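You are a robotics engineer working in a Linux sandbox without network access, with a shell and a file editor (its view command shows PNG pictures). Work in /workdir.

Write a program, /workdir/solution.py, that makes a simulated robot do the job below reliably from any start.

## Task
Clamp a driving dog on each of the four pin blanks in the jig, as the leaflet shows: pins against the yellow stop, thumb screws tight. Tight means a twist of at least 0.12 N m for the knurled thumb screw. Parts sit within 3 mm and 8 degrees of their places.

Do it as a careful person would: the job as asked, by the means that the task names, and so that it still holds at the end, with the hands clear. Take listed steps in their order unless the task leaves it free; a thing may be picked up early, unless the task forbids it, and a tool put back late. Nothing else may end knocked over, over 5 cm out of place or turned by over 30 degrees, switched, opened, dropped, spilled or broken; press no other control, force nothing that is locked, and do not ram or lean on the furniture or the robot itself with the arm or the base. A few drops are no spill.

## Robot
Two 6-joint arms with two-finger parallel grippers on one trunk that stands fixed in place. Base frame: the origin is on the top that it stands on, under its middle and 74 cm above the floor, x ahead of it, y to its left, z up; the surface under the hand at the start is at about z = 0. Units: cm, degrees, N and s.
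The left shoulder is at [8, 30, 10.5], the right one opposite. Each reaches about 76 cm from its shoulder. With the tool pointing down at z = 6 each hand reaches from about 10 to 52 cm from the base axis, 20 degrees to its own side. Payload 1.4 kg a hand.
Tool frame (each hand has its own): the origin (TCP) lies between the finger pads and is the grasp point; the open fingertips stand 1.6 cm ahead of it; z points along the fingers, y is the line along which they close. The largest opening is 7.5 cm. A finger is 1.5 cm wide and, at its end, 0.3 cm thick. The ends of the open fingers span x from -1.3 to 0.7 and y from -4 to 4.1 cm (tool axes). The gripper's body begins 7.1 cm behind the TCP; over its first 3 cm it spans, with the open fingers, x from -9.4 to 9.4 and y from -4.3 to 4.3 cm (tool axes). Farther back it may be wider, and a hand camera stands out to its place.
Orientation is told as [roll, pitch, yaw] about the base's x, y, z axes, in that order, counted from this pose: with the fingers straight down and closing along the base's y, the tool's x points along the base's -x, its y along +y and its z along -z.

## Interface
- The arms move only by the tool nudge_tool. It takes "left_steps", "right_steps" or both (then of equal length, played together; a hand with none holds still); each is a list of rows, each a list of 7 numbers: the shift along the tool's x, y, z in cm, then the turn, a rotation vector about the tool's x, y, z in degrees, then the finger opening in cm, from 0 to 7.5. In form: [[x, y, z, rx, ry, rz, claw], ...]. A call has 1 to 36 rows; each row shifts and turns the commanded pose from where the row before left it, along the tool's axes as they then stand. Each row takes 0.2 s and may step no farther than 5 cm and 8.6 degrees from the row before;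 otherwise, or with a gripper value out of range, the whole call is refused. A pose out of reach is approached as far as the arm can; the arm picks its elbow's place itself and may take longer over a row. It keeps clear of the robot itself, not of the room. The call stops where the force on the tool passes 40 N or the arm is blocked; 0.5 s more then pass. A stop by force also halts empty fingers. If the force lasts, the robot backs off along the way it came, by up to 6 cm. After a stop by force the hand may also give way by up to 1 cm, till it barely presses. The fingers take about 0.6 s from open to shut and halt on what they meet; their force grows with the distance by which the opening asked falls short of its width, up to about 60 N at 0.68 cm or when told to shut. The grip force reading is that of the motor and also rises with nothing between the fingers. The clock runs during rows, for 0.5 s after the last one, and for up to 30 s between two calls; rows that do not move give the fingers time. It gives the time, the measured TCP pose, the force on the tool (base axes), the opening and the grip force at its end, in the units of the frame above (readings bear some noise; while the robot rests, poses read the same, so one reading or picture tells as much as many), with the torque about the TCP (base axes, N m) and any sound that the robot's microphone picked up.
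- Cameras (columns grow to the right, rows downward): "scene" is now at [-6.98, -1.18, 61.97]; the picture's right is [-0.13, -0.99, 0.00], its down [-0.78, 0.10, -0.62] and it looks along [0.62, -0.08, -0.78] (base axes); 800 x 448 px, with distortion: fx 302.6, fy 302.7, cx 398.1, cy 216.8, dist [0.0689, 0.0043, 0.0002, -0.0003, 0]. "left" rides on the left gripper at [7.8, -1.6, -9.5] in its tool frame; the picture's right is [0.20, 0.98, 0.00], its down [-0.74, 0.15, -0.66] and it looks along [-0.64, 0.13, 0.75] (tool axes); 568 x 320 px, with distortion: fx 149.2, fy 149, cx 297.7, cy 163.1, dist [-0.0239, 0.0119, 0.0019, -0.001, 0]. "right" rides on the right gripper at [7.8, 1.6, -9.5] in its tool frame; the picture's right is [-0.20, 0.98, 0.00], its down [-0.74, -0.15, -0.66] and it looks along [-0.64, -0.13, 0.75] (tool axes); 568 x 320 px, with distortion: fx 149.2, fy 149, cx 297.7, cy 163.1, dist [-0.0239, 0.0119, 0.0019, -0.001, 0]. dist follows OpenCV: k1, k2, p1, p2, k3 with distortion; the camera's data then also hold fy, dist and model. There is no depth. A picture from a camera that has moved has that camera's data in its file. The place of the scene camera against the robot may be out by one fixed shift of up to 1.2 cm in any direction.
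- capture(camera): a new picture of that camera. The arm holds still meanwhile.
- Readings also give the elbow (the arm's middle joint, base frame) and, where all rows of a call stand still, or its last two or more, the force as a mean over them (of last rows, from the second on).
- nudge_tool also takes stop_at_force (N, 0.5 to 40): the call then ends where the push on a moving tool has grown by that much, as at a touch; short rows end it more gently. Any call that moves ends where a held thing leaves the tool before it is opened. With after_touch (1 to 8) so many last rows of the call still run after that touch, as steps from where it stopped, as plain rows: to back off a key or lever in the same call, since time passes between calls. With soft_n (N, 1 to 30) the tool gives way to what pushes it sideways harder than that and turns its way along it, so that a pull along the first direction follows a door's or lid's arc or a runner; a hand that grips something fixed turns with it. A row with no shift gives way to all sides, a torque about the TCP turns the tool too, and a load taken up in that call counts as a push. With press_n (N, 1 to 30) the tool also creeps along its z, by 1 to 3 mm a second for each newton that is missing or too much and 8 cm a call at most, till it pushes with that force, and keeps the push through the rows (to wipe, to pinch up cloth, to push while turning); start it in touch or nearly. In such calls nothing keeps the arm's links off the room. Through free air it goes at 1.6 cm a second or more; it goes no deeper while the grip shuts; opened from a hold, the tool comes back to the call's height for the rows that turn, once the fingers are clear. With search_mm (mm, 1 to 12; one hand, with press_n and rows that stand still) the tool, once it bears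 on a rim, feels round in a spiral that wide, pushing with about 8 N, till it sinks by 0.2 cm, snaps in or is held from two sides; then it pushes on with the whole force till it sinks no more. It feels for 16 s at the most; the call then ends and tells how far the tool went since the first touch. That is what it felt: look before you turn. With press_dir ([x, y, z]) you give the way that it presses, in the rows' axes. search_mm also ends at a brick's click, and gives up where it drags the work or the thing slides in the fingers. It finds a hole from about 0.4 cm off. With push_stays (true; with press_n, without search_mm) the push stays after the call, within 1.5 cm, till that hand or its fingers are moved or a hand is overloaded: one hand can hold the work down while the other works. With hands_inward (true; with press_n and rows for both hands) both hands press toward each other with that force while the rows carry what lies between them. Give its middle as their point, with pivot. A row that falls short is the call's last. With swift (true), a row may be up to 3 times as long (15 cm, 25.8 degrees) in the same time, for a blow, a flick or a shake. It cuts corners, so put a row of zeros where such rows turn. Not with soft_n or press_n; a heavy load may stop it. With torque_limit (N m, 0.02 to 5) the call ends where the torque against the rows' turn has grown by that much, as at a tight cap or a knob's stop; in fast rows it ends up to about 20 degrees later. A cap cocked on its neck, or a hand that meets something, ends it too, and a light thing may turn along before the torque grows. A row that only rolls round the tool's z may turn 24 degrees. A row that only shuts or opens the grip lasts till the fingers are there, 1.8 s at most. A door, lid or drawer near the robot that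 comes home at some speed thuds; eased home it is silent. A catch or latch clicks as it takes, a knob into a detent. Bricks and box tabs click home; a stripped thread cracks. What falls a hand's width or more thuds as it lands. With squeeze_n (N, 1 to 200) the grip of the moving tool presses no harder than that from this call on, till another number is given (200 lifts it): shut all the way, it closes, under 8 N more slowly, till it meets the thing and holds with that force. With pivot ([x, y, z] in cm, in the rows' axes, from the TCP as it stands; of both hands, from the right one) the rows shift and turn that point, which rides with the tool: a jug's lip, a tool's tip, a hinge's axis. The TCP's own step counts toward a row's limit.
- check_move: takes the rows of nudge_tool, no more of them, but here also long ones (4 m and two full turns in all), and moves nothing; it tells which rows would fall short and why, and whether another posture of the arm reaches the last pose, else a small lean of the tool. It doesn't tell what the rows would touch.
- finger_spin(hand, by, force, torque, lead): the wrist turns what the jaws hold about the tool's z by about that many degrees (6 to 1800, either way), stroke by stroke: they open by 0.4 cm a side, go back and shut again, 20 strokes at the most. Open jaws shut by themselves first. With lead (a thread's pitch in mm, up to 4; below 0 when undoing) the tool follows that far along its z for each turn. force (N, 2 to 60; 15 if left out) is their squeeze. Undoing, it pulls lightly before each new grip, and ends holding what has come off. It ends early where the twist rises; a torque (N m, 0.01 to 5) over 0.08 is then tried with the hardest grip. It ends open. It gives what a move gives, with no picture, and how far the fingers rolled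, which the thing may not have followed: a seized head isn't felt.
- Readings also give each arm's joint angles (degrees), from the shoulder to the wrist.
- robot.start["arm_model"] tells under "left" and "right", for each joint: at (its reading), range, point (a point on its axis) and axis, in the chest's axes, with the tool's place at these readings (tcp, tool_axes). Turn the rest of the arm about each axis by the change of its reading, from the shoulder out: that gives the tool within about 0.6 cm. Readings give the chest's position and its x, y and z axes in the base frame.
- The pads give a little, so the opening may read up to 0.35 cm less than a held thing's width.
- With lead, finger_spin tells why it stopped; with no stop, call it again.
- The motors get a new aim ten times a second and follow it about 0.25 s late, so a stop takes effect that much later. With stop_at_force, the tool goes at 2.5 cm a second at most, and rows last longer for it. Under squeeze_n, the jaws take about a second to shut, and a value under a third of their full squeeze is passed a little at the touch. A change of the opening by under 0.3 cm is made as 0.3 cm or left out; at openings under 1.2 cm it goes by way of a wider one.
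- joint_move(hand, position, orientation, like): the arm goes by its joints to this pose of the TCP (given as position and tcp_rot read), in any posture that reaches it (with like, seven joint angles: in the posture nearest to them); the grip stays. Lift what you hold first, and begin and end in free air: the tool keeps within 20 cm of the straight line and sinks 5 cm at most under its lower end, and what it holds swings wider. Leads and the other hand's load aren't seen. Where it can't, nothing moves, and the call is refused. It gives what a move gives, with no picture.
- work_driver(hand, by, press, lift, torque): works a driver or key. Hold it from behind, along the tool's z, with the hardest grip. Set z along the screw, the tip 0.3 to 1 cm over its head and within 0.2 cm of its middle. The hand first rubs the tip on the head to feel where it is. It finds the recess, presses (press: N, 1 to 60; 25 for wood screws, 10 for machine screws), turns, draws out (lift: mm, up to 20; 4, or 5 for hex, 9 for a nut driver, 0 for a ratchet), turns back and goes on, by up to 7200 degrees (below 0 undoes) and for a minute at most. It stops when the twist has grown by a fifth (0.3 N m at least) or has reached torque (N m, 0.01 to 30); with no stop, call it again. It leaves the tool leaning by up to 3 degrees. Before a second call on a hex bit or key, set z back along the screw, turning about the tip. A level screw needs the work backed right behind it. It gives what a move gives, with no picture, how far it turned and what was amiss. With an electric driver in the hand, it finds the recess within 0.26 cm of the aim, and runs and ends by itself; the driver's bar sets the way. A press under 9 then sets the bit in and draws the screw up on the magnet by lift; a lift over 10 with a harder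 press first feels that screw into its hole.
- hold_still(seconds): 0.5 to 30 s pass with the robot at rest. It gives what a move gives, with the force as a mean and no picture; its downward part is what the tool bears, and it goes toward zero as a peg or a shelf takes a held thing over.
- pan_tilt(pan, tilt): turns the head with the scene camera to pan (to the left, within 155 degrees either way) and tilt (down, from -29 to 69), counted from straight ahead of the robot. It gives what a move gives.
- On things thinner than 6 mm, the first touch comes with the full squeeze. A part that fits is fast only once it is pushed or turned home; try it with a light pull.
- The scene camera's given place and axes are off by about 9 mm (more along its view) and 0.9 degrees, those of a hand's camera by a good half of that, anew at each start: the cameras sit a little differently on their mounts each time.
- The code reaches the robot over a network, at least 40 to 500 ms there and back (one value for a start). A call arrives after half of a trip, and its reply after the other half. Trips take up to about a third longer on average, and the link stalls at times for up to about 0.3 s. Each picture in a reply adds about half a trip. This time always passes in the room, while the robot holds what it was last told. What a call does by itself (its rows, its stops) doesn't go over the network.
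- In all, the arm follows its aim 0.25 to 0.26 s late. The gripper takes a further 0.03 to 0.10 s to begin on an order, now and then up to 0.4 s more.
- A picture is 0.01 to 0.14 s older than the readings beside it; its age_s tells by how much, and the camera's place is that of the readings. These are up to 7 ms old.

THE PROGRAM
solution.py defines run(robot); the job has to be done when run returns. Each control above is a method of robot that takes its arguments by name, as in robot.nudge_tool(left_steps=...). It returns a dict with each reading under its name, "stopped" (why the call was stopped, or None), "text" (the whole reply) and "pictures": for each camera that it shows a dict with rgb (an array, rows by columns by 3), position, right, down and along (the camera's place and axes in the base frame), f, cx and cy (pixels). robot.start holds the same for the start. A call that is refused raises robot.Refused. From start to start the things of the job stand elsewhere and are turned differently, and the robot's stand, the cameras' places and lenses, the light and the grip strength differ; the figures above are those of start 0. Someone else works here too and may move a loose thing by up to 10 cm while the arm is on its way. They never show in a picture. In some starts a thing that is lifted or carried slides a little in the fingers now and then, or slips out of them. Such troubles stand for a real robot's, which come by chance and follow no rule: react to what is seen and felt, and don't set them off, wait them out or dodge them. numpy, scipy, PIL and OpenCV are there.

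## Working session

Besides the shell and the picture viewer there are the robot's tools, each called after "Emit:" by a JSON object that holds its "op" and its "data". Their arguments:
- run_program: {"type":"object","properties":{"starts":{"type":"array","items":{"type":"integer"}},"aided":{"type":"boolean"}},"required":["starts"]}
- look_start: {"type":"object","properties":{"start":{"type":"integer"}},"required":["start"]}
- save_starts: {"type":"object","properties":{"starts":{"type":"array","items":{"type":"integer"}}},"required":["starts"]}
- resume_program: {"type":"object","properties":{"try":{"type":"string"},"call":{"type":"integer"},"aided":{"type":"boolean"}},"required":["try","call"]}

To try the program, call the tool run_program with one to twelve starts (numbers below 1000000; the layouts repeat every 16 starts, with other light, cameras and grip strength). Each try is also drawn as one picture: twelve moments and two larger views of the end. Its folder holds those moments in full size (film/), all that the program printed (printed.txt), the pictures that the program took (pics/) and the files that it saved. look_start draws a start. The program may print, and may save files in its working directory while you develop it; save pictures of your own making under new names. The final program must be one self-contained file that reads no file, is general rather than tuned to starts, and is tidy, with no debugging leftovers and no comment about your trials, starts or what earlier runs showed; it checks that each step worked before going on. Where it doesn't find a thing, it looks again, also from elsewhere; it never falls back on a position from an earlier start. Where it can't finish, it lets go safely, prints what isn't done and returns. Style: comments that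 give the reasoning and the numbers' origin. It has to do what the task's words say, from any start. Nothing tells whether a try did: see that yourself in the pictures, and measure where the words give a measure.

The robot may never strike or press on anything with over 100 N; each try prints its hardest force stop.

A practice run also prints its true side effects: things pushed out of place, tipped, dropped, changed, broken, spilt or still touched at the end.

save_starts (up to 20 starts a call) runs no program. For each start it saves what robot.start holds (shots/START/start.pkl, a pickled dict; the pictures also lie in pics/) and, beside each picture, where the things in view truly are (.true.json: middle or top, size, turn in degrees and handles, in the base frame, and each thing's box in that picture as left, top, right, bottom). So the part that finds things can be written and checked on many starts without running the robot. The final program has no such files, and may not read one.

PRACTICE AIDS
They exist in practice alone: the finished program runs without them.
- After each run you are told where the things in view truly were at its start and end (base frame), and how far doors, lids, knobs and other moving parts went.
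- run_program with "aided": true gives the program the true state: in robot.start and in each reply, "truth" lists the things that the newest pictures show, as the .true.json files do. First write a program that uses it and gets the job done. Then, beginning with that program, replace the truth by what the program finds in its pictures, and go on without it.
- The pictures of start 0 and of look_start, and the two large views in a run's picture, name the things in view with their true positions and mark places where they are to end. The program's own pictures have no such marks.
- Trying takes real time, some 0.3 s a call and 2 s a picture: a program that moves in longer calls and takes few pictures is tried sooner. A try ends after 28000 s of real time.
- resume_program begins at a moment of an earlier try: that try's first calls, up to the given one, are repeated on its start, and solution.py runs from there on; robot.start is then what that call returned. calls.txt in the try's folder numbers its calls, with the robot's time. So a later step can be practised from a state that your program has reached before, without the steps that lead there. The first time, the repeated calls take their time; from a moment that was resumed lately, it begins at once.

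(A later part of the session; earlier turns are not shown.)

```bash
cd /workdir; cat src/m_job.py src/m_loose.py src/n_run.py
```

```text
# ----------------------------------------------------------------------------------- the job

# Where each part is let go at a station: the dog seated; the pin in the V blocks, 4 mm short of
# its dog; the screw on the start of the thread, which lies 7.7 mm down in the boss.
THREAD_DEPTH = .77
ON_THREAD = shift(z=BOSS_TOP + SHANK - THREAD_DEPTH)
TARGETS = {'dog': shift(0, 0, AXIS_HEIGHT), 'pin': shift(-1.1 - PIN_HALF, 0, AXIS_HEIGHT),
           'screw': shift(0, 0, AXIS_HEIGHT) @ ON_THREAD}
SCREWED_HOME = AXIS_HEIGHT + PIN_RADIUS + SHANK  # the head's height with the tip on the pin
PITCH, SWING_STEP = .1, 8  # cm a turn; degrees a row
SETTLED = (.04, .04, .02, 1.5, 1, 1.5)  # a dog's play in its hole and between its cheeks


class Job(Handler):
    def __init__(self, robot):
        super().__init__(robot)
        self.fitted = {kind: {} for kind in STORES}  # the part at each station
        self.done = {kind: set() for kind in STORES}  # the stations at which it passed its check
        self.errand, self.drawn, self.failures = None, False, 0

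    def costs(self, arm, options, turns, place, path, skip=()):
        """The cost of each grip with a part at a place, and the turn that goes with it."""
        cost = np.zeros((len(options), len(turns)))
        for opening in {option[2] for option in options}:
            chosen = [k for k, option in enumerate(options) if option[2] == opening]
            holds = np.array([options[k][0] for k in chosen])
            cost[chosen] = grasp_costs(Room(self, arm, opening, skip, alone=True), place, turns, holds, path)
        return cost.min(1), cost.argmin(1)

    def takes(self, part, options):
        """For each arm, the cost of lifting a part with each grip, and the twin that goes with it."""
        lifted = shift(z=LIFTS[part.kind]) @ part.pose()
        return [self.costs(arm, options, twins(part.kind), part.pose(), [lifted], [part]) for arm in self.arms]

    def gives(self, kind, options):
        """For each open station and each arm, the cost of putting a part in with each grip."""
        places = [self.jig.pose() @ shift(y=y) @ TARGETS[kind] for y in STATIONS if y not in self.fitted[kind]]
        return np.array([[self.costs(arm, options, twins(kind), place, place @ self.way_in(kind, place))
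                          for arm in self.arms] for place in places])

    def plan(self, parts):
        """Pairs parts with the open stations; returns a grasp and a station for the first pair."""
        kind = parts[0].kind
        stations = [y for y in STATIONS if y not in self.fitted[kind]]
        options = grips(kind, parts[0].parent is self.belief)
        takes, gives = np.array([self.takes(part, options) for part in parts]), self.gives(kind, options)
        total = takes[:, None, :, 0] + gives[None, :, :, 0] + [option[3] for option in options]
        total += self.failures * self.dice.uniform(0, 2, total.shape)  # so that a retry goes another way
        least = np.minimum(total.min((2, 3)), 99)
        # Hard stations come first, while there is room, and hard parts last, when there is room.
        i, j = min(zip(*linear_sum_assignment(least)),
                   key=lambda p: least[p] + takes[p[0], :, 0].min() - 2 * min(gives[p[1], :, 0].min(), 20))
        if least[i, j] == 99:
            return None
        side, k = np.unravel_index(total[i, j].argmin(), total.shape[2:])
        return Grasp(self.arms[side], parts[i], options[k], twins(kind)[int(takes[i, side, 1, k])][0]), stations[j]

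    def place(self, grasp, station):
        """Puts the held part in at a station."""
        part, kind = grasp.part, grasp.part.kind
        seat = shift(y=station) @ TARGETS[kind]
        if kind == 'dog':
            self.insert(grasp, self.jig, seat, RAIL_TOP + TAIL - AXIS_HEIGHT)
            spread = SETTLED
        elif kind == 'pin':
            self.lay(grasp, self.jig, seat)
            seat, spread = self.lying(part, station)
        else:
            self.insert(grasp, self.fitted['dog'][station], ON_THREAD, THREAD_DEPTH)
            spread = (.04, .04, .08, .5, .5, 0)
        self.fitted[kind][station] = part
        if not self.let_go(grasp, self.jig, seat, spread):
            raise Missing(part)

    def lying(self, pin, station):
        """The pin as it will lie in the V blocks once it is let go."""
        along = min((inv(self.jig.pose()) @ pin.pose())[0, 3], STOP_FACE - PIN_HALF)
        return shift(along, station, AXIS_HEIGHT), (.2, .01, .01, 0, .05, .05)

    def sliding_grasp(self, arms, pin):
        """The best hold for pushing a pin on, and the stroke for which the V blocks leave it room."""
        leans = np.arange(-50, 51, 10)
        # The holds are shallow, since a finger is narrowest at its end.
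        holds, extra = np.array([DOWNWARD @ turn(y=lean) @ shift(.1, 0, -1.2) for lean in leans]), (leans / 35) ** 2
        turns = [(shift(x - pin.local()[0, 3]) @ twin, cost)
                 for x in np.arange(-9, -6.5, .25) for twin, cost in twins('pin')]
        for stroke, spare in ((2.4, .3), (1.6, .3), (1.2, .15)):
            for arm in arms:
                room = Room(self, arm, 2.3, [pin], alone=True)
                cost = extra[:, None] + sum(grasp_costs(room, pin.pose() @ shift(x), turns, holds, spare=spare)
                                            for x in (0, stroke))
                k, j = np.unravel_index(cost.argmin(), cost.shape)
                if np.isfinite(cost[k, j]):
                    return Grasp(arm, pin, (holds[k], 2 * PIN_RADIUS, 2.3), turns[j][0]), stroke
        raise Trouble('there is no room to slide the pin')

    def nearest_first(self, part):
        return sorted(self.arms, key=lambda arm: norm((arm.pose() - part.pose())[:3, 3]))

    def push_home(self, station):
        """Slides a pin through its dog, in strokes, till it is seen against the stop.

        The last stroke aims up to 2 cm too far, which the soft wrist turns into a push of 4 N.
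        The fingers open with that push still on, so that they cannot draw the pin back.
        """
        pin = self.fitted['pin'][station]
        for _ in range(6):
            if self.short_of_stop(pin) < .15:
                return
            grasp, stroke = self.sliding_grasp(self.nearest_first(pin), pin)
            arm = grasp.arm
            self.make_room(arm, pin.pose()[:3, 3])
            self.reach(grasp)
            # Pressed into the Vs it would jam, so the hold is light and the stroke rises a little.
            start = pin.pose() @ grasp.hold
            end = frame(self.jig.pose()[:3, :3] @ (stroke, 0, .12)) @ start
            self.clasp(grasp, 9)
            arm.move(arm.solve(line(start, end, 9)), hold=2, free=False)
            self.let_go(grasp, self.jig, *self.lying(pin, station))
        raise Trouble('the pin does not reach the stop')

    @staticmethod
    def short_of_stop(pin):
        return STOP_FACE - PIN_HALF - pin.local()[0, 3]

    def turning_grasp(self, arms, screw):
        """The hold that lets a hand swing farthest round a screw, and the turns along that swing."""
        turns = [(turn(z=-yaw), 0) for yaw in range(0, 720, SWING_STEP)]  # clockwise from above, twice round
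        leans = np.arange(-45, 46, 5)
        holds = np.array([DOWNWARD @ turn(y=lean) @ shift(.1, 0, -1.1) for lean in leans])
        low = screw.pose() @ shift(z=SCREWED_HOME - screw.local()[2, 3])
        best = 0, None
        for arm in arms:
            room = Room(self, arm, 3.6, [screw], alone=True)
            fine = np.isfinite(grasp_costs(room, low, turns, holds, [shift(z=1) @ low], .3, 2))
            postures = arm.solve(low @ np.array([t for t, _ in turns]) @ holds[:, None])
            # Near a stretched elbow, or past a joint's limit, a small turn needs a large move.
            fine[:, 1:] &= abs(np.diff(postures, axis=1)).max(2) < 11
            for hold, lean, row in zip(holds, leans, fine):
                run = 0
                for k, clear in enumerate(row):
                    run = (run + 1) * clear
                    worth = min(run, 25) / (1 + ((lean + 5) / 30) ** 2)
                    if run > 3 and worth > best[0]:
                        best = worth, (arm, hold, np.array([t for t, _ in turns[k + 1 - run:k + 1]]))
            if best[0] > 8:
                break
        if not best[1]:
            raise Trouble('there is no room to turn the screw')
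        arm, hold, swing = best[1]
        spare = max(len(swing) - 25, 0) // 2
        swing = swing[spare:spare + 25]
        return Grasp(arm, screw, (hold, 2 * HEAD_RADIUS, 3.6), swing[0]), swing @ hold

    def stroke(self, grasp, swing):
        """Turns a screw through one swing and comes back. Returns the twist felt, or inf at a stop."""
        arm = grasp.arm
        sinking = np.array([shift(z=-PITCH * k * SWING_STEP / 360) for k in range(len(swing))])
        path = arm.solve(grasp.part.pose() @ sinking @ swing)
        self.squeeze(grasp, 30)
        try:
            arm.glide(path[1:], 1.15, free=False, torque_limit=.22)
            twist = arm.twist
        except Stopped as stop:
            if 'torque' not in str(stop) and 'held thing' not in str(stop):
                raise
            twist = np.inf
        arm.open(grasp.opening)
        arm.glide(path[norm(path - arm.angles()).argmin()::-1], 1.15)
        return twist

    def tighten(self, station):
        """Turns a screw, stroke by stroke, till it is down on the pin and twice turns hard.

        The pads pass on 0.013 N m for each newton of squeeze, so 30 N gives up to 0.4 N m. The
        running thread takes under 0.05 N m; a stroke ends at 0.22, nearly twice what is asked for.
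        """
        screw, pin = self.fitted['screw'][station], self.fitted['pin'][station]
        grasp, swing = self.turning_grasp(self.nearest_first(screw), screw)
        arm = grasp.arm
        self.make_room(arm, screw.pose()[:3, 3])
        self.reach(grasp)
        pin.loosen((.1, 0, 0, 0, 0, 0))
        self.see_part(self.look(arm), pin, (.5, 0, 0, 0, 0, 0))
        if self.short_of_stop(pin) > .25:
            self.done['pin'].discard(station)
            raise Trouble('a pin has come away from the stop')
        twists, firm = [], 0
        for _ in range(int(12 * 360 / SWING_STEP / len(swing))):  # it takes six turns
            twists.append(self.stroke(grasp, swing))
            screw.loosen((0, 0, .07, 0, 0, 0))
            self.see_part(self.look(arm), screw)
            idle = min(*twists, abs(arm.twist) + .1)
            firm = firm + 1 if twists[-1] > idle + .18 else 0
            if firm == 2:
                break
        arm.straight(arm.behind(arm.pose()))
        self.see_part(self.look(arm), screw)
        if firm < 2 or screw.local()[2, 3] > SCREWED_HOME + .2:
            raise Trouble('the screw is not tight on its pin')

    def draw_closer(self):
        """Drags the pin rest toward the nearer arm and turns its pins that way.

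        3 cm and 20 degrees stay well within the 5 cm and 30 degrees that count as out of place.
        """
        rest = self.stores['pin']
        arm = min(self.arms, key=lambda arm: norm(arm.chain.base - rest.pose()[:3, 3]))
        x, y = unit(apply(inv(rest.pose()), arm.chain.base)[:2])
        drag = shift(3 * x, 3 * y) @ turn(z=np.clip(np.degrees(np.arctan(-x / y)), -20, 20))
        leans = np.arange(-60, 61, 10)
        holds = np.array([DOWNWARD @ turn(y=lean) @ shift(.1, 0, -.9) for lean in leans])
        # It is held by the top of a rail, high enough to clear the crosspieces.
        turns = [(shift(along, side * 4.215, 2) @ turn(z=yaw), 0)
                 for along in (-6.3, -4.2, -2.1, 0, 2.1, 4.2, 6.3) for side in (-1, 1) for yaw in (0, 180)]
        room = Room(self, arm, 3, [rest], alone=True)
        cost = (leans[:, None] / 35) ** 2 + sum(
            grasp_costs(room, place, turns, holds, spare=.8) for place in (rest.pose(), rest.pose() @ drag))
        k, j = np.unravel_index(cost.argmin(), cost.shape)
        if not np.isfinite(cost[k, j]):
            raise Trouble('the pin rest is out of reach')
        grasp = Grasp(arm, rest, (holds[k], 1.57, 3), turns[j][0])
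        self.make_room(arm, rest.pose()[:3, 3])
        self.reach(grasp)
        goal, self.drawn = rest.pose() @ drag, True
        self.squeeze(grasp, 35)
        arm.straight(goal @ grasp.hold, .15, free=False)
        arm.relax()
        self.let_go(grasp, self.belief, rest.local() @ drag, ON_TABLE / 2)

    def errand_for(self, kind):
        parts = [part for part in self.parts[kind] if part.parent is self.stores[kind]]
        errand = self.plan(parts)
        if not errand and kind == 'pin' and not self.drawn:
            self.draw_closer()
            errand = self.plan(parts)
        return errand

    def fetch(self, kind):
        errand = self.errand_for(kind)
        if not errand:
            raise Trouble(f'no arm can bring a {kind} to an open station')
        self.errand = grasp, station = errand
        self.make_room(grasp.arm, grasp.part.pose()[:3, 3], apply(self.jig.pose(), (-5, station, 0)))
        self.take(grasp)

    def fit_next(self, kind):
        """Does what is left to do for one part: fetching it, placing it, driving it home."""
        if self.fitted[kind].keys() == self.done[kind]:
            if not any(arm.held for arm in self.arms):
                self.fetch(kind)
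            self.place(*self.errand)
        station = min(self.fitted[kind].keys() - self.done[kind])
        if kind == 'pin':
            self.push_home(station)
        if kind == 'screw':
            self.tighten(station)
        self.done[kind].add(station)


# ------------------------------------------------------------------------ parts that have fallen

def all_round(rest, count, span=360):
    return [turn(z=yaw) @ rest for yaw in np.arange(count) * span / count]


def grid(reach, spacing):
    steps = np.arange(-reach, reach + .01, spacing)
    return np.array([(x, y, 0) for x in steps for y in steps])


# How a part comes to rest on a level surface: a dog on its rim and tail, on its face or with its
# tail in a hole; a screw on its side or on its head.
ON_RIM, ON_FACE = shift(z=1.72) @ turn(x=71), shift(z=.69) @ turn(y=90)
ON_SIDE, ON_HEAD = shift(z=HEAD_RADIUS) @ turn(x=90), shift(z=HEAD_HALF) @ turn(x=180)
RESTS = {'dog': all_round(ON_RIM, 15) + all_round(ON_FACE, 12) + all_round(shift(z=2.5), 6, 180),
         'screw': all_round(ON_SIDE, 12) + [ON_HEAD], 'pin': all_round(shift(z=PIN_RADIUS), 24, 180)}
ASTRAY = {'dog': (.5, .5, .5, 12, 12, 12), 'screw': (.5, .5, .5, 12, 12, 12), 'pin': (1, .5, 1, 0, 6, 4)}
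# How a part is laid down so that it can be taken the right way up. A screw that is tipped from
# its head by more than 58 degrees falls onto its side.
LAID = {'dog': [ON_RIM, ON_FACE], 'screw': [ON_SIDE, shift(z=1.3) @ turn(x=108), ON_HEAD], 'pin': RESTS['pin'][:1]}


class Finder(Job):
    """Finds a part that has fallen, and gets it into a pose from which it can be fitted."""

    def level(self, points):
        """The height of the highest thing under any of the points."""
        tops = [0]
        for thing in (self.jig, *self.stores.values()):
            local = apply(inv(thing.pose()), points)
            for middle, half, _ in thing.shape.bounds:
                size = abs(middle[:3, :3]) @ half
                if (abs(local - middle[:3, 3]) < size)[:, :2].all(1).any():
                    tops.append(middle[2, 3] + size[2])
        return max(tops)

    def guesses(self, view, part, point):
        """The poses about a point at which a lost part fits one picture best."""
        shifts, rough, fits, poses = grid(2, .2), [], [], []
        body = PART_BALLS[part.kind][PART_BALLS[part.kind][:, 2] == 0, :3]
        for tile in point * (1, 1, 0) + grid(16, 4):
            if norm(tile - point) < 17 and view.framed(apply(inv(view.eye.pose()), tile)):
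                for rest in RESTS[part.kind]:
                    pose = frame(tile + UP * self.level(apply(frame(tile) @ rest, body))) @ rest
                    part.put(self.belief, pose, 0)
                    score, aside = view.scan(part, shifts)
                    rough.append((score, frame(aside) @ pose))
        for _, pose in sorted(rough, key=lambda guess: -guess[0])[:50]:
            part.put(self.belief, pose, ASTRAY[part.kind])
            fits.append(view.fit([part]))
        part.parent = None
        for fit in sorted(fits, key=Fit.merit, reverse=True):
            pose = view.eye.pose() @ fit.pose
            if fit.quality > FOUND and all(norm((pose - other)[:3] @ (1, 0, 1, 1)) > .5 for other in poses):
                poses.append(pose)
        return poses[:12]

    def support(self, views, part, pose):
        """Each picture's count of edges for a part near a pose, beyond chance, and the pose they agree on."""
        for _ in range(2):  # the second round judges the pose that the first has found
            kept = self.belief.x.copy(), self.belief.cov.copy()
            part.put(self.belief, pose, ASTRAY[part.kind])
            merits = np.zeros(len(views))
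            for k, view in enumerate(views):
                fit = view.fit([part])
                merits[k] = (fit.quality - STILL_THERE) * fit.count
                if merits[k] > 0:
                    view.accept(part, fit)
            pose, part.parent = part.pose(), None
            self.belief.x, self.belief.cov = kept
        balls = PART_BALLS[part.kind]
        sunk = (apply(pose, balls[:, :3])[:, 2] < .2 * balls[:, 3] - .2).any()
        return merits * (not sunk), pose

    def hunt(self, part):
        """Looks for a lost part about its last place, till three pictures agree on where it lies."""
        kind, hint = part.kind, part.nominal[:3, 3] * (1, 1, 0) + UP
        seats = [self.stores[kind].pose() @ place for place in PLACES[kind]]
        seats += [self.jig.pose() @ shift(y=y) @ TARGETS[kind] for y in STATIONS if y not in self.fitted[kind]]
        views, poses, point = [], [], hint
        for _ in range(5):
            for view in self.close_views(point, 2):
                self.see_home(view, self.belief)
                view.shelve(part)
                views = [view, *views[:5]]
                poses += self.guesses(view, part, point)
            judged = sorted((self.support(views, part, pose) for pose in poses + seats),
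                            key=lambda pair: (norm(pair[1][:3, 3] - hint) / 4) ** 2 - pair[0].sum())
            (merits, pose), poses = judged[0], [pose for _, pose in judged[:10]]
            if (merits > 5).sum() > 2 and merits.sum() > 24:
                if kind == 'pin':  # its grips are counted from its top
                    along, across = pose[:3, 0], unit(np.cross(UP, pose[:3, 0]))
                    pose = frame(pose[:3, 3], np.c_[along, across, np.cross(along, across)])
                return part.put(self.belief, pose, NUDGED)
            promising = merits.sum() > 8 and norm(pose[:3, 3] - point) > .5
            point = pose[:3, 3] if promising else apply(frame(hint) @ turn(z=self.dice.uniform(0, 360)), (15, 0, 0))
        part.put(None, frame(hint), 0)
        raise Trouble(f'the {kind} that was lost is not found')

    def free_spots(self, part):
        """Bare spots amid the things and the arms, where there is sure to be table; the nearest first."""
        stands = [self.jig, *self.stores.values()]
        corners = [thing.pose()[:3, 3] for thing in stands] + [arm.chain.base for arm in self.arms]
        spots = self.dice.dirichlet([.4] * len(corners), 300) @ corners * (1, 1, 0)
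        free = np.min([norm((spots - arm.chain.base)[:, :2]) - 14 for arm in self.arms], 0)
        for thing in self.things:
            if thing.known() and thing is not part:
                middle, half, _ = thing.shape.hull
                outside = abs(apply(inv(thing.pose() @ middle), spots)) - half
                free = np.minimum(free, norm(np.maximum(outside, 0)))
        needed = min(norm(PART_BALLS[part.kind][:, :3]).max() + 3, np.sort(free)[-6])
        return sorted(spots[free >= needed], key=lambda spot: norm(spot - part.pose()[:3, 3]))[::3][:8]

    def stopover(self, part):
        """A grasp on a loose part, and a pose on the table to lay it in so that it can then be fitted."""
        kind, options, start = part.kind, grips(part.kind, True), part.pose()
        takes, choices = np.array(self.takes(part, options)), []
        extra = np.array([option[3] for option in options])
        onward = self.gives(kind, options)[:, :, 0].min(0) + extra
        for spot in self.free_spots(part):
            for seat in [frame(spot) @ pose for rest in LAID[kind] for pose in all_round(rest, 8)]:
                path, there = [shift(z=LIFTS[kind]) @ seat], np.full((2, 2, len(options)), np.inf)
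                for side, arm in enumerate(self.arms):
                    # Only the best few grips on either leg are worth trying there.
                    chosen = np.r_[np.argsort(takes[side, 0] + extra / 9)[:25], np.argsort(onward[side])[:60]]
                    there[side][:, chosen] = self.costs(arm, [options[k] for k in chosen], twins(kind), seat, path, [part])
                first, second = takes[:, 0] + extra / 9 + there[:, 0], onward + there[:, 0]
                side, k = np.unravel_index(first.argmin(), first.shape)
                choices.append((first[side, k] + min(second.min(), 50) + self.dice.uniform(), side, k, seat))
            if min(choices)[0] < 20:
                break
        cost, side, k, seat = min(choices)
        if not np.isfinite(cost):
            raise Trouble(f'the {kind} lies where no hand gets at it, at {start[:3, 3].round().tolist()}')
        return Grasp(self.arms[side], part, options[k], twins(kind)[int(takes[side, 1, k])][0]), seat

    def errand_for(self, kind):
        """A loose part comes first, as it may lie in the way of the others."""
        for part in self.parts[kind]:
            if not part.known():
                self.hunt(part)
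            if part.parent is self.belief:
                for _ in range(3):
                    errand = self.plan([part])
                    if errand:
                        return errand
                    grasp, seat = self.stopover(part)
                    self.make_room(grasp.arm, part.pose()[:3, 3], seat[:3, 3])
                    self.errand = grasp, None
                    self.take(grasp)
                    self.lay(grasp, self.belief, seat)
                    if not self.let_go(grasp, self.belief, seat, np.array(ASTRAY[kind]) * .7):
                        raise Missing(part)
                return self.plan([part])
        return super().errand_for(kind)
# ------------------------------------------------------------------------ when a step fails

STORE_DEPTHS = {'dog': 2.4, 'screw': 1.3}  # how deep a part stands in its block


class Supervisor(Finder):
    """Works through the leaflet's steps and mends what goes wrong."""

    def station_of(self, part):
        return next((y for y, fitted in self.fitted[part.kind].items() if fitted is part), None)

    def lose(self, part):
        """Strikes a part off wherever it was. Its last place is kept as a hint."""
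        station = self.station_of(part)
        self.fitted[part.kind].pop(station, None)
        self.done[part.kind].discard(station)
        part.put(None, part.pose(), 0)

    def back_off(self, arm):
        """Gets a hand out of the work: upward with a part that it carries, else open and backward."""
        part = arm.held
        if part and self.station_of(part) is not None:  # a pin that was being slid stays in its dog
            part.put(self.jig, *self.lying(part, self.station_of(part)))
        elif part and arm.width < .5:
            self.lose(part)
        elif part:
            if self.room(arm).clearance(arm.angles()[None])[0] < 1:
                arm.lift(LIFTS[part.kind])
            return
        arm.open(arm.claw or max(arm.width + 1.1, 2.3))
        if self.room(arm).clearance(arm.angles()[None], 3)[0] < 2:
            arm.straight(arm.behind(arm.pose()))

    def put_back(self, grasp):
        part, kind = grasp.part, grasp.part.kind
        store, seat = self.stores[kind], PLACES[kind][self.parts[kind].index(part)]
        if kind == 'pin':
            self.lay(grasp, store, seat)
        else:
            self.insert(grasp, store, seat, STORE_DEPTHS[kind])
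        if not self.let_go(grasp, store, seat, IN_STORE[kind]):
            raise Missing(part)

    def set_down(self, arm):
        """Lowers a held part to whatever lies under it, and lets go."""
        path = arm.solve(line(arm.pose(), shift(z=-arm.pose()[2, 3]) @ arm.pose(), 100))
        free = np.cumprod((arm.chain.margin(path) > 0) & (self.room(arm).clearance(np.nan_to_num(path)) > .1))
        if free.any():
            arm.glide(path[:free.sum()], .3, free=False)
        self.lose(arm.held)
        arm.open(arm.width + 1.1)

    def recover(self, trouble):
        for arm in self.arms:
            self.back_off(arm)
            arm.loosen(.3)
        thing = getattr(trouble, 'thing', None)
        if thing and thing.kind not in STORES:
            self.seek([thing])
        elif thing and not any(self.see_part(view, thing, NUDGED) for view in self.close_views(thing.pose()[:3, 3], 2)):
            self.lose(thing)
        if self.failures > 1 and any(arm.held for arm in self.arms):  # a fresh grasp may do better
            self.put_back(self.errand[0])

    def work(self):
        self.survey()
        trouble = None
        for _ in range(40):  # twelve parts, and room for retries
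            kinds = [kind for kind in STORES if len(self.done[kind]) < len(STATIONS)]
            if not kinds or self.failures > 6:
                break
            try:
                if trouble:
                    self.recover(trouble)
                self.fit_next(kinds[0])
                trouble, self.failures = None, 0
            except Trouble as error:
                print(f'Trouble with a {kinds[0]}: {error}')
                trouble, self.failures = error, self.failures + 1

    def finish(self):
        """Leaves the hands empty and clear of the work."""
        for arm in self.arms:
            with suppress(Trouble):
                self.back_off(arm)
                if arm.held:
                    self.put_back(self.errand[0])
            with suppress(Trouble):
                if arm.held:
                    self.set_down(arm)
                self.back_off(arm)
                self.park(arm, [self.heart()])


def run(robot):
    job = Supervisor(robot)
    try:
        job.work()
    except Trouble as trouble:
        print(f'Cannot begin: {trouble}')
    job.finish()
    steps = {'dog': 'dogs seated', 'pin': 'pins against the stop', 'screw': 'screws tight'}
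    counts = ', '.join(f'{len(job.done[kind])} of {len(STATIONS)} {text}' for kind, text in steps.items())
    print('Done:' if all(len(done) == len(STATIONS) for done in job.done.values()) else 'NOT done; only', counts)
```

```bash
cd /workdir; cat src/i_grasp.py src/j_bench.py src/k_eyes.py
```

```text
# --------------------------------------------------------------------------- choosing a grasp

def grips(kind, loose=False):
    """The ways to hold a part, as (tool pose in the part's frame, width held, opening, cost).

    The tool may lean about the line along which it closes; upright is best, since the camera
    then looks down the way that the part will go. A loose part may have to be taken from any
    side, and by the fingers' very ends or corners, as there is no room under it.
    """
    options, most = [], 180 if loose else 67.5
    ends = [(shift(x, 0, -depth), 6 * abs(x - .1) + 1) for x, depth in ((.1, 1.25), (-.25, 1.3), (.5, 1.3))] * loose
    for lean in np.arange(-most, most + 1, 7.5):
        tilted, cost = DOWNWARD @ turn(y=lean), (lean / 35) ** 2
        if kind == 'dog':
            # Flat pads on the ring's faces square it up; the tips stay above the jig's cheeks.
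            options.append((turn(z=90) @ tilted @ shift(.2, 0, -1.2), 1.38, 2.5, cost))
            options += [(turn(x=roll) @ tilted @ end, 3.4, 4.5, cost + more + 3 + abs(roll) / 15)
                        for roll in (-30, -15, 0, 15, 30) for end, more in [(shift(.1, 0, -.8), 0)] + ends]
        elif kind == 'screw':
            # The tips reach just past the head's underside, which is 5 mm above the block.
            options += [(tilted @ end, 2 * HEAD_RADIUS, 3.2, cost + more)
                        for end, more in [(shift(.1, 0, -1), 0), (shift(.1, 0, -1.25), .75)] + ends[1:]]
        elif abs(lean) < 70:
            # A pin is best held in the middle; its end is for when nothing else is within reach.
            options += [(shift(along) @ tilted @ end, 2 * PIN_RADIUS, 2.3, cost + more + (along / 2) ** 2)
                        for along in (-6.2, -2.4, -1.6, -.8, 0, .8, 1.6, 2.4, 6.2)
                        for end, more in [(shift(.1, 0, -1), 0)] + ends]
    return options


def twins(kind):
    """The turns that leave a part looking the same, and the cost of each."""
    if kind == 'dog':
        return [(turn(z=yaw), 0) for yaw in (0, 180)]
    if kind == 'screw':
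        return [(turn(z=yaw), 0) for yaw in range(0, 360, 10)]
    return [(turn(z=yaw) @ turn(x=roll), (roll / 30) ** 2) for yaw in (0, 180) for roll in range(-63, 64, 9)]


def grasp_costs(room, place, turns, holds, path=(), spare=0., back=BACK):
    """The cost of having a part at a place, for each hold (rows) and each of its turns (columns).

    The hand must get there along its fingers, and also have room with the part at the poses in path.
    """
    arm = room.arm
    tools, *carried = [pose @ np.array([t for t, _ in turns]) @ holds[:, None] for pose in (place, *path)]
    ways = [tools, tools @ shift(z=-back / 2), tools @ shift(z=-back), *carried]
    postures = arm.solve(np.array(ways))
    margin = arm.chain.margin(postures).min(0)
    cost = np.where(margin > 3, 6 / np.maximum(margin, 3) + [c for _, c in turns], np.inf)
    # A wrist bent far aside aims coarsely; a stretched elbow swings wide for a small step.
    cost += np.nan_to_num(((postures[0, ..., 4] - 90) / 45) ** 2 + (30 / postures[0, ..., 2]) ** 2)
    least = np.full(cost.shape, FAR)
    for way, needed in zip(postures, [.15, .25, .6] + [.15 + (way - place)[2, 3] / 10 for way in path]):
        fine = np.isfinite(cost)
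        if fine.any():
            least[fine] = np.minimum(least[fine], room.clearance(way[fine]) - needed - spare)
            cost[least < 0] = np.inf
    return cost + 2 * np.exp(-abs(least) / .25)


def snapped(kind, width):
    """How shutting fingers move a part: to their middle, and square to their pads."""
    def snap(pose):
        axis, closing = pose[:3, 2 if kind == 'screw' else 0], np.array([0., 1, 0])
        flat = kind == 'dog' and width < 2
        goal = closing * np.sign(axis[1]) if flat else unit(axis * (1, 0, 1))
        swing = np.cross(axis, goal)
        axes = turn(*unit(swing) * angle(axis, goal))[:3, :3] @ pose[:3, :3]
        squared = [axes[0], axes[2]] if flat else [np.cross(goal, closing) @ axes]
        fixed = [np.r_[axes[1], 0, 0, 0]] + [np.r_[0, 0, 0, v] for v in squared]
        return frame(pose[:3, 3] * (1, 0, 1), axes), np.array(fixed)
    return snap


# --------------------------------------------------------------------------- finding the things

ON_TABLE = np.array([1, 1, .03, .05, .05, 5])  # a thing that stands flat can only slide and turn
IN_STORE = {'dog': (.05, .05, .03, 1, 1, 3), 'pin': (.15, .06, .03, 0, .2, .6),
            'screw': (.05, .05, .03, 1.5, 1.5, 0)}
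SYMMETRY = {'jig': 360, 'leaflet': 360, 'dog block': 180, 'pin rest': 180, 'screw block': 90}
MAST = np.array([(0, 0, 1, 6.3), (-1, 0, 6, 4.5)] + [(-z / 4, 0, z, 3.3) for z in range(10, 45, 4)])


class Bench:
    """The robot and the things before it, as far as they are known."""

    def __init__(self, robot):
        self.robot, self.belief, self.dice = robot, Belief(), np.random.default_rng(0)
        belief = self.belief
        self.arms = [Arm(robot, belief, side) for side in ('left', 'right')]
        head = Thing(belief, 'head', belief, spread=[.6] * 3 + [0] * 3)
        self.overhead = Thing(belief, 'camera', head, spread=[.5, .5, .8, .6, .6, .6])
        self.jig, self.leaflet = Thing(belief, 'jig'), Thing(belief, 'leaflet')
        self.stores = {kind: Thing(belief, name) for kind, name in STORES.items()}
        self.parts = {kind: [Thing(belief, kind, store, place, IN_STORE[kind]) for place in PLACES[kind]]
                      for kind, store in self.stores.items()}
        self.things = [self.jig, self.leaflet, *self.stores.values(), *sum(self.parts.values(), [])]
        # No wall stands where the arms were at first, nor within elbow room of their bases.
        self.unwalled = [extent(*arm.balls(arm.angles(), arm.hand(arm.width))) for arm in self.arms]
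        self.unwalled.append(extent(np.array([arm.chain.base for arm in self.arms]), np.full(2, 16)))

    def open_to(self):
        """How far toward each bearing there is no wall. Walls aren't sought in the pictures."""
        places = [thing.pose()[:2, 3] for thing in (self.jig, *self.stores.values()) if thing.known()]
        return np.max(self.unwalled + [place @ BEARINGS + 5 for place in places], 0)

    def group(self, thing):
        """The thing and the parts that rest on it."""
        return [thing] + [part for part in self.things if part.parent is thing]

    def view(self, arm=None, picture=None):
        """A new picture from an arm's camera or, with no arm, from the head's."""
        name = arm.side if arm else 'scene'
        picture = picture or self.robot.capture(camera=name)['pictures'][name]
        if not arm:
            self.overhead.nominal = camera_pose(picture)
        centres, radii = [MAST[:, :3]], [MAST[:, 3]]
        for other in self.arms:
            c, r = other.balls(other.angles(), other.hand(other.width, other is not arm))
            if other is arm:  # its own hand is known to the pixel, and its links are behind it
                c, r = np.delete(c, range(7, 14), 0), np.delete(r, range(7, 14)) + .17
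            centres.append(c)
            radii.append(r + (other is not arm))
        balls = np.concatenate(centres), np.concatenate(radii)
        return View(picture, arm.eye if arm else self.overhead, self.things, balls)

    def find(self, thing, view):
        """Seeks a thing that stands on the table all over a picture; tells whether it was found."""
        before = thing.parent and thing.local()
        group, kind = self.group(thing), thing.kind
        thing.parent = None
        doubt, yaws = np.zeros(TABLE.shape[:2]), [(yaw, 0) for yaw in range(0, SYMMETRY[kind], 6)]
        for other in (self.jig, *self.stores.values()):
            if other.known():
                middle, half, _ = other.shape.hull
                doubt += 9 * (abs(apply(inv(other.pose() @ middle), TABLE)) < half + 3)[..., :2].all(2)
        if before is not None:  # it is moved by 10 cm at most, and its last parts don't tell its turn
            doubt += .15 * ramp(norm(TABLE - before[:3, 3]), 12, 25)
            heading = gap(np.eye(4), before)[5]
            yaws = [(heading + yaw, min(abs(yaw) / 300, .1)) for yaw in range(-180, 180, 6)]
        marks = pattern(kind, [part.nominal for part in group[1:]])
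        spread, best = ON_TABLE * (1 if thing is self.jig or len(group) == 5 else 2), None
        for _, (score, place) in zip(range(3), TopView(view).candidates(marks, yaws, doubt)):
            if score < .15 or best and score < .7 * best[2]:
                break
            # Four dogs stand in a square, but their block and their rings are not square.
            for pose in (place, place @ turn(z=90))[:1 + (kind == 'dog block' and len(group) == 5)]:
                thing.put(self.belief, pose, spread)
                fit = view.fit(group)
                # Clutter can pass either test, but it doesn't do well in both.
                likely = fit.count > 60 and fit.quality + min(score, .5) > 1.05
                if likely and (not best or fit.merit() > best[0].merit()):
                    best = fit, pose, score
        if best:
            thing.put(self.belief, best[1], ON_TABLE * (9, 9, 1, 1, 1, 4))
            view.accept(thing, best[0])
        elif before is None:
            thing.parent = None
        else:
            thing.put(self.belief, before, ON_TABLE)
        return bool(best)
# ------------------------------------------------------------------------ looking and moving

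# The share of an outline's points that lie on edges. Chance alone gives up to 0.25 at a given
# place, and up to 0.45 at the best place that a search can find. A store that has been moved
# still matches in part where it was, so it must do somewhat better than a small part.
SEEN, STILL_THERE, FOUND = .33, .4, .5
# Hands drawn in, as (distance from the arm's base, height, lean of the fingers from straight down).
LOOKOUTS, UPRIGHT = [(18, 18, 15), (25, 22, 25)], (26, 60, 90)


class Worker(Bench):
    """Moves the arms about the bench and keeps the estimate true by looking."""

    def spot(self, view, thing, *spreads, group=None, doubted=None):
        """Fits a thing where it is believed to be or, if that fits better, moved by a spread.

        With doubted, it is that arm's errors that are spread instead.
        """
        cov, best = self.belief.cov, None
        for k, spread in enumerate((0, *spreads)):
            self.belief.cov = cov.copy()
            (doubted or thing).loosen(spread)
            fit = view.fit(group or [thing])
            merit = fit.merit() - k * (2 + .04 * fit.count)
            needed = FOUND if k else SEEN if thing.kind in STORES else STILL_THERE
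            if fit.quality > needed and (not best or merit > best[0]):
                best = merit, fit, self.belief.cov
            if fit.quality > .75:
                break
        self.belief.cov = best[2] if best else cov
        if best:
            view.accept(thing, best[1])

    def look(self, arm, picture=None):
        """A view from a hand. Its fingers tell how its camera sits on it."""
        view = self.view(arm, picture)
        if not arm.held:
            arm.fingers.shape = finger_shape(arm.width)
            self.spot(view, arm.fingers)
        return view

    def room(self, arm, **options):
        return Room(self, arm, max(arm.width, arm.claw), loaded=True, **options)

    def go(self, arm, posture):
        arm.check(posture)
        arm.glide(self.room(arm).route(posture))

    def stand_off(self, arm, pose):
        """A posture back from a pose that is safe while the arm may still be 2 cm wrong."""
        poses = np.array([shift(z=up) @ pose @ shift(z=-back) for up in (0, 2, 4, 6) for back in (0, 2, 4, 6, 9)])
        postures = arm.solve(poses)
        worth = np.minimum(self.room(arm).clearance(np.nan_to_num(postures)), 3.5) - norm(poses[:, :3, 3] - pose[:3, 3]) / 10
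        return postures[np.argmax(np.where(arm.chain.margin(postures) > 3, worth, -99))]

    def folded(self, arm, folds):
        """The postures with the hand drawn in that are clear of all things and of any wall."""
        poses = [shift(*arm.chain.base[:2]) @ turn(z=yaw) @ shift(reach, 0, height) @ turn(y=-lean) @ DOWNWARD
                 for yaw in range(-100, 101, 10) for reach, height, lean in folds]
        postures, room = arm.solve(np.array(poses)), self.room(arm)
        postures = postures[arm.chain.margin(postures) > 3]
        clearance = np.minimum(room.clearance(postures), 3.5 - room.beyond(postures, room.open_to))
        return postures[clearance >= min(3.5, clearance.max())]

    def park(self, arm, places):
        """Folds an arm away from the places where the other will work, which then stands 32 cm tall."""
        postures = np.r_[[arm.angles()], self.folded(arm, LOOKOUTS + [UPRIGHT])]
        away = arm.chain.tool(postures)[:, None, :3, 3] - np.array(places) * (1, 1, 0)
        away[..., 2] = np.maximum(away[..., 2] - 32, 0)
        best = np.argmax(np.minimum(norm(away).min(1), 28) - norm((postures - arm.angles()) * LEVERS) / 10)
        if norm(postures[best] - postures[0]) > 5:
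            self.go(arm, postures[best])

    def make_room(self, arm, *places):
        self.park(self.arms[arm is self.arms[0]], [self.heart(), *places])

    def lookouts(self):
        """Ever new views: from the head, from the hands, and with each arm folded in and swung about."""
        yield self.view()
        for arm in self.arms:
            yield self.look(arm)
        used = {arm: [] for arm in self.arms}
        for _ in range(4):
            for arm in sorted(self.arms, key=lambda arm: norm(arm.chain.base - self.heart())):
                postures = self.folded(arm, LOOKOUTS)
                swing = abs(postures[:, :1] - [arm.q[0], *used[arm]])
                fresh = (swing[:, 1:] > 25).all(1)
                if fresh.any():
                    self.go(arm, postures[fresh][swing[fresh, 0].argmin()])
                    used[arm].append(arm.q[0])
                    yield self.view()
                    yield self.look(arm)
        pan, tilt = self.robot.start['head pan, tilt']
        for aside in (35, -35, 0):
            self.robot.pan_tilt(pan=pan + aside, tilt=tilt - abs(aside) / 3)
            yield self.view()

    def close_views(self, point, count):
        """Views of a spot from 11 cm beyond the open fingers, each from another side."""
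        yaws = np.repeat(np.arange(0, 360, 20), 6)
        leans = np.tile(np.arange(-60, 41, 20), 18)
        poses = np.array([frame(point) @ turn(z=yaw) @ turn(y=lean) @ DOWNWARD @ shift(-1.5, 0, -11)
                          for yaw, lean in zip(yaws, leans)])
        for arm in sorted(self.arms, key=lambda arm: norm(arm.chain.base - point)):
            postures = arm.solve(poses)
            fine = arm.chain.margin(postures) > 5
            fine[fine] = self.room(arm, alone=True).clearance(postures[fine]) > 2
            while fine.any() and count:
                self.make_room(arm, point)
                effort = norm((postures - arm.angles()) * LEVERS) + abs(leans) + self.dice.uniform(0, 20, len(leans))
                best = np.where(fine, effort, np.inf).argmin()
                self.go(arm, postures[best])
                if not arm.held and self.room(arm).clearance(arm.angles()[None])[0] > 3:
                    arm.open(7.5)
                yield self.look(arm)
                fine &= np.cos(np.radians(yaws - yaws[best])) < .55
                count -= 1

    def heart(self):
        return self.jig.pose()[:3, 3] if self.jig.known() else np.zeros(3)

    def seek(self, things):
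        """Looks from one place after another till all these things are found."""
        things = list(things)
        for view in self.lookouts() if things else ():
            if not self.leaflet.known():
                self.find(self.leaflet, view)
            things = [thing for thing in things if not self.find(thing, view)]
            if not things:
                break
        if things:
            raise Trouble('not found: ' + ', '.join(thing.kind for thing in things))

    def survey(self):
        start = self.robot.start['pictures']
        for arm in self.arms:
            self.look(arm, start[arm.side])
        view = self.view(None, start['scene'])
        missing = [thing for thing in (self.jig, self.leaflet, *self.stores.values()) if not self.find(thing, view)]
        if self.leaflet in missing:  # it is tall and easily toppled, so look farther out for it too
            missing.remove(self.leaflet)
            pan, tilt = self.robot.start['head pan, tilt']
            self.robot.pan_tilt(pan=pan, tilt=tilt - 20)
            self.find(self.leaflet, self.view())
            self.robot.pan_tilt(pan=pan, tilt=tilt)
        self.seek(missing)
```

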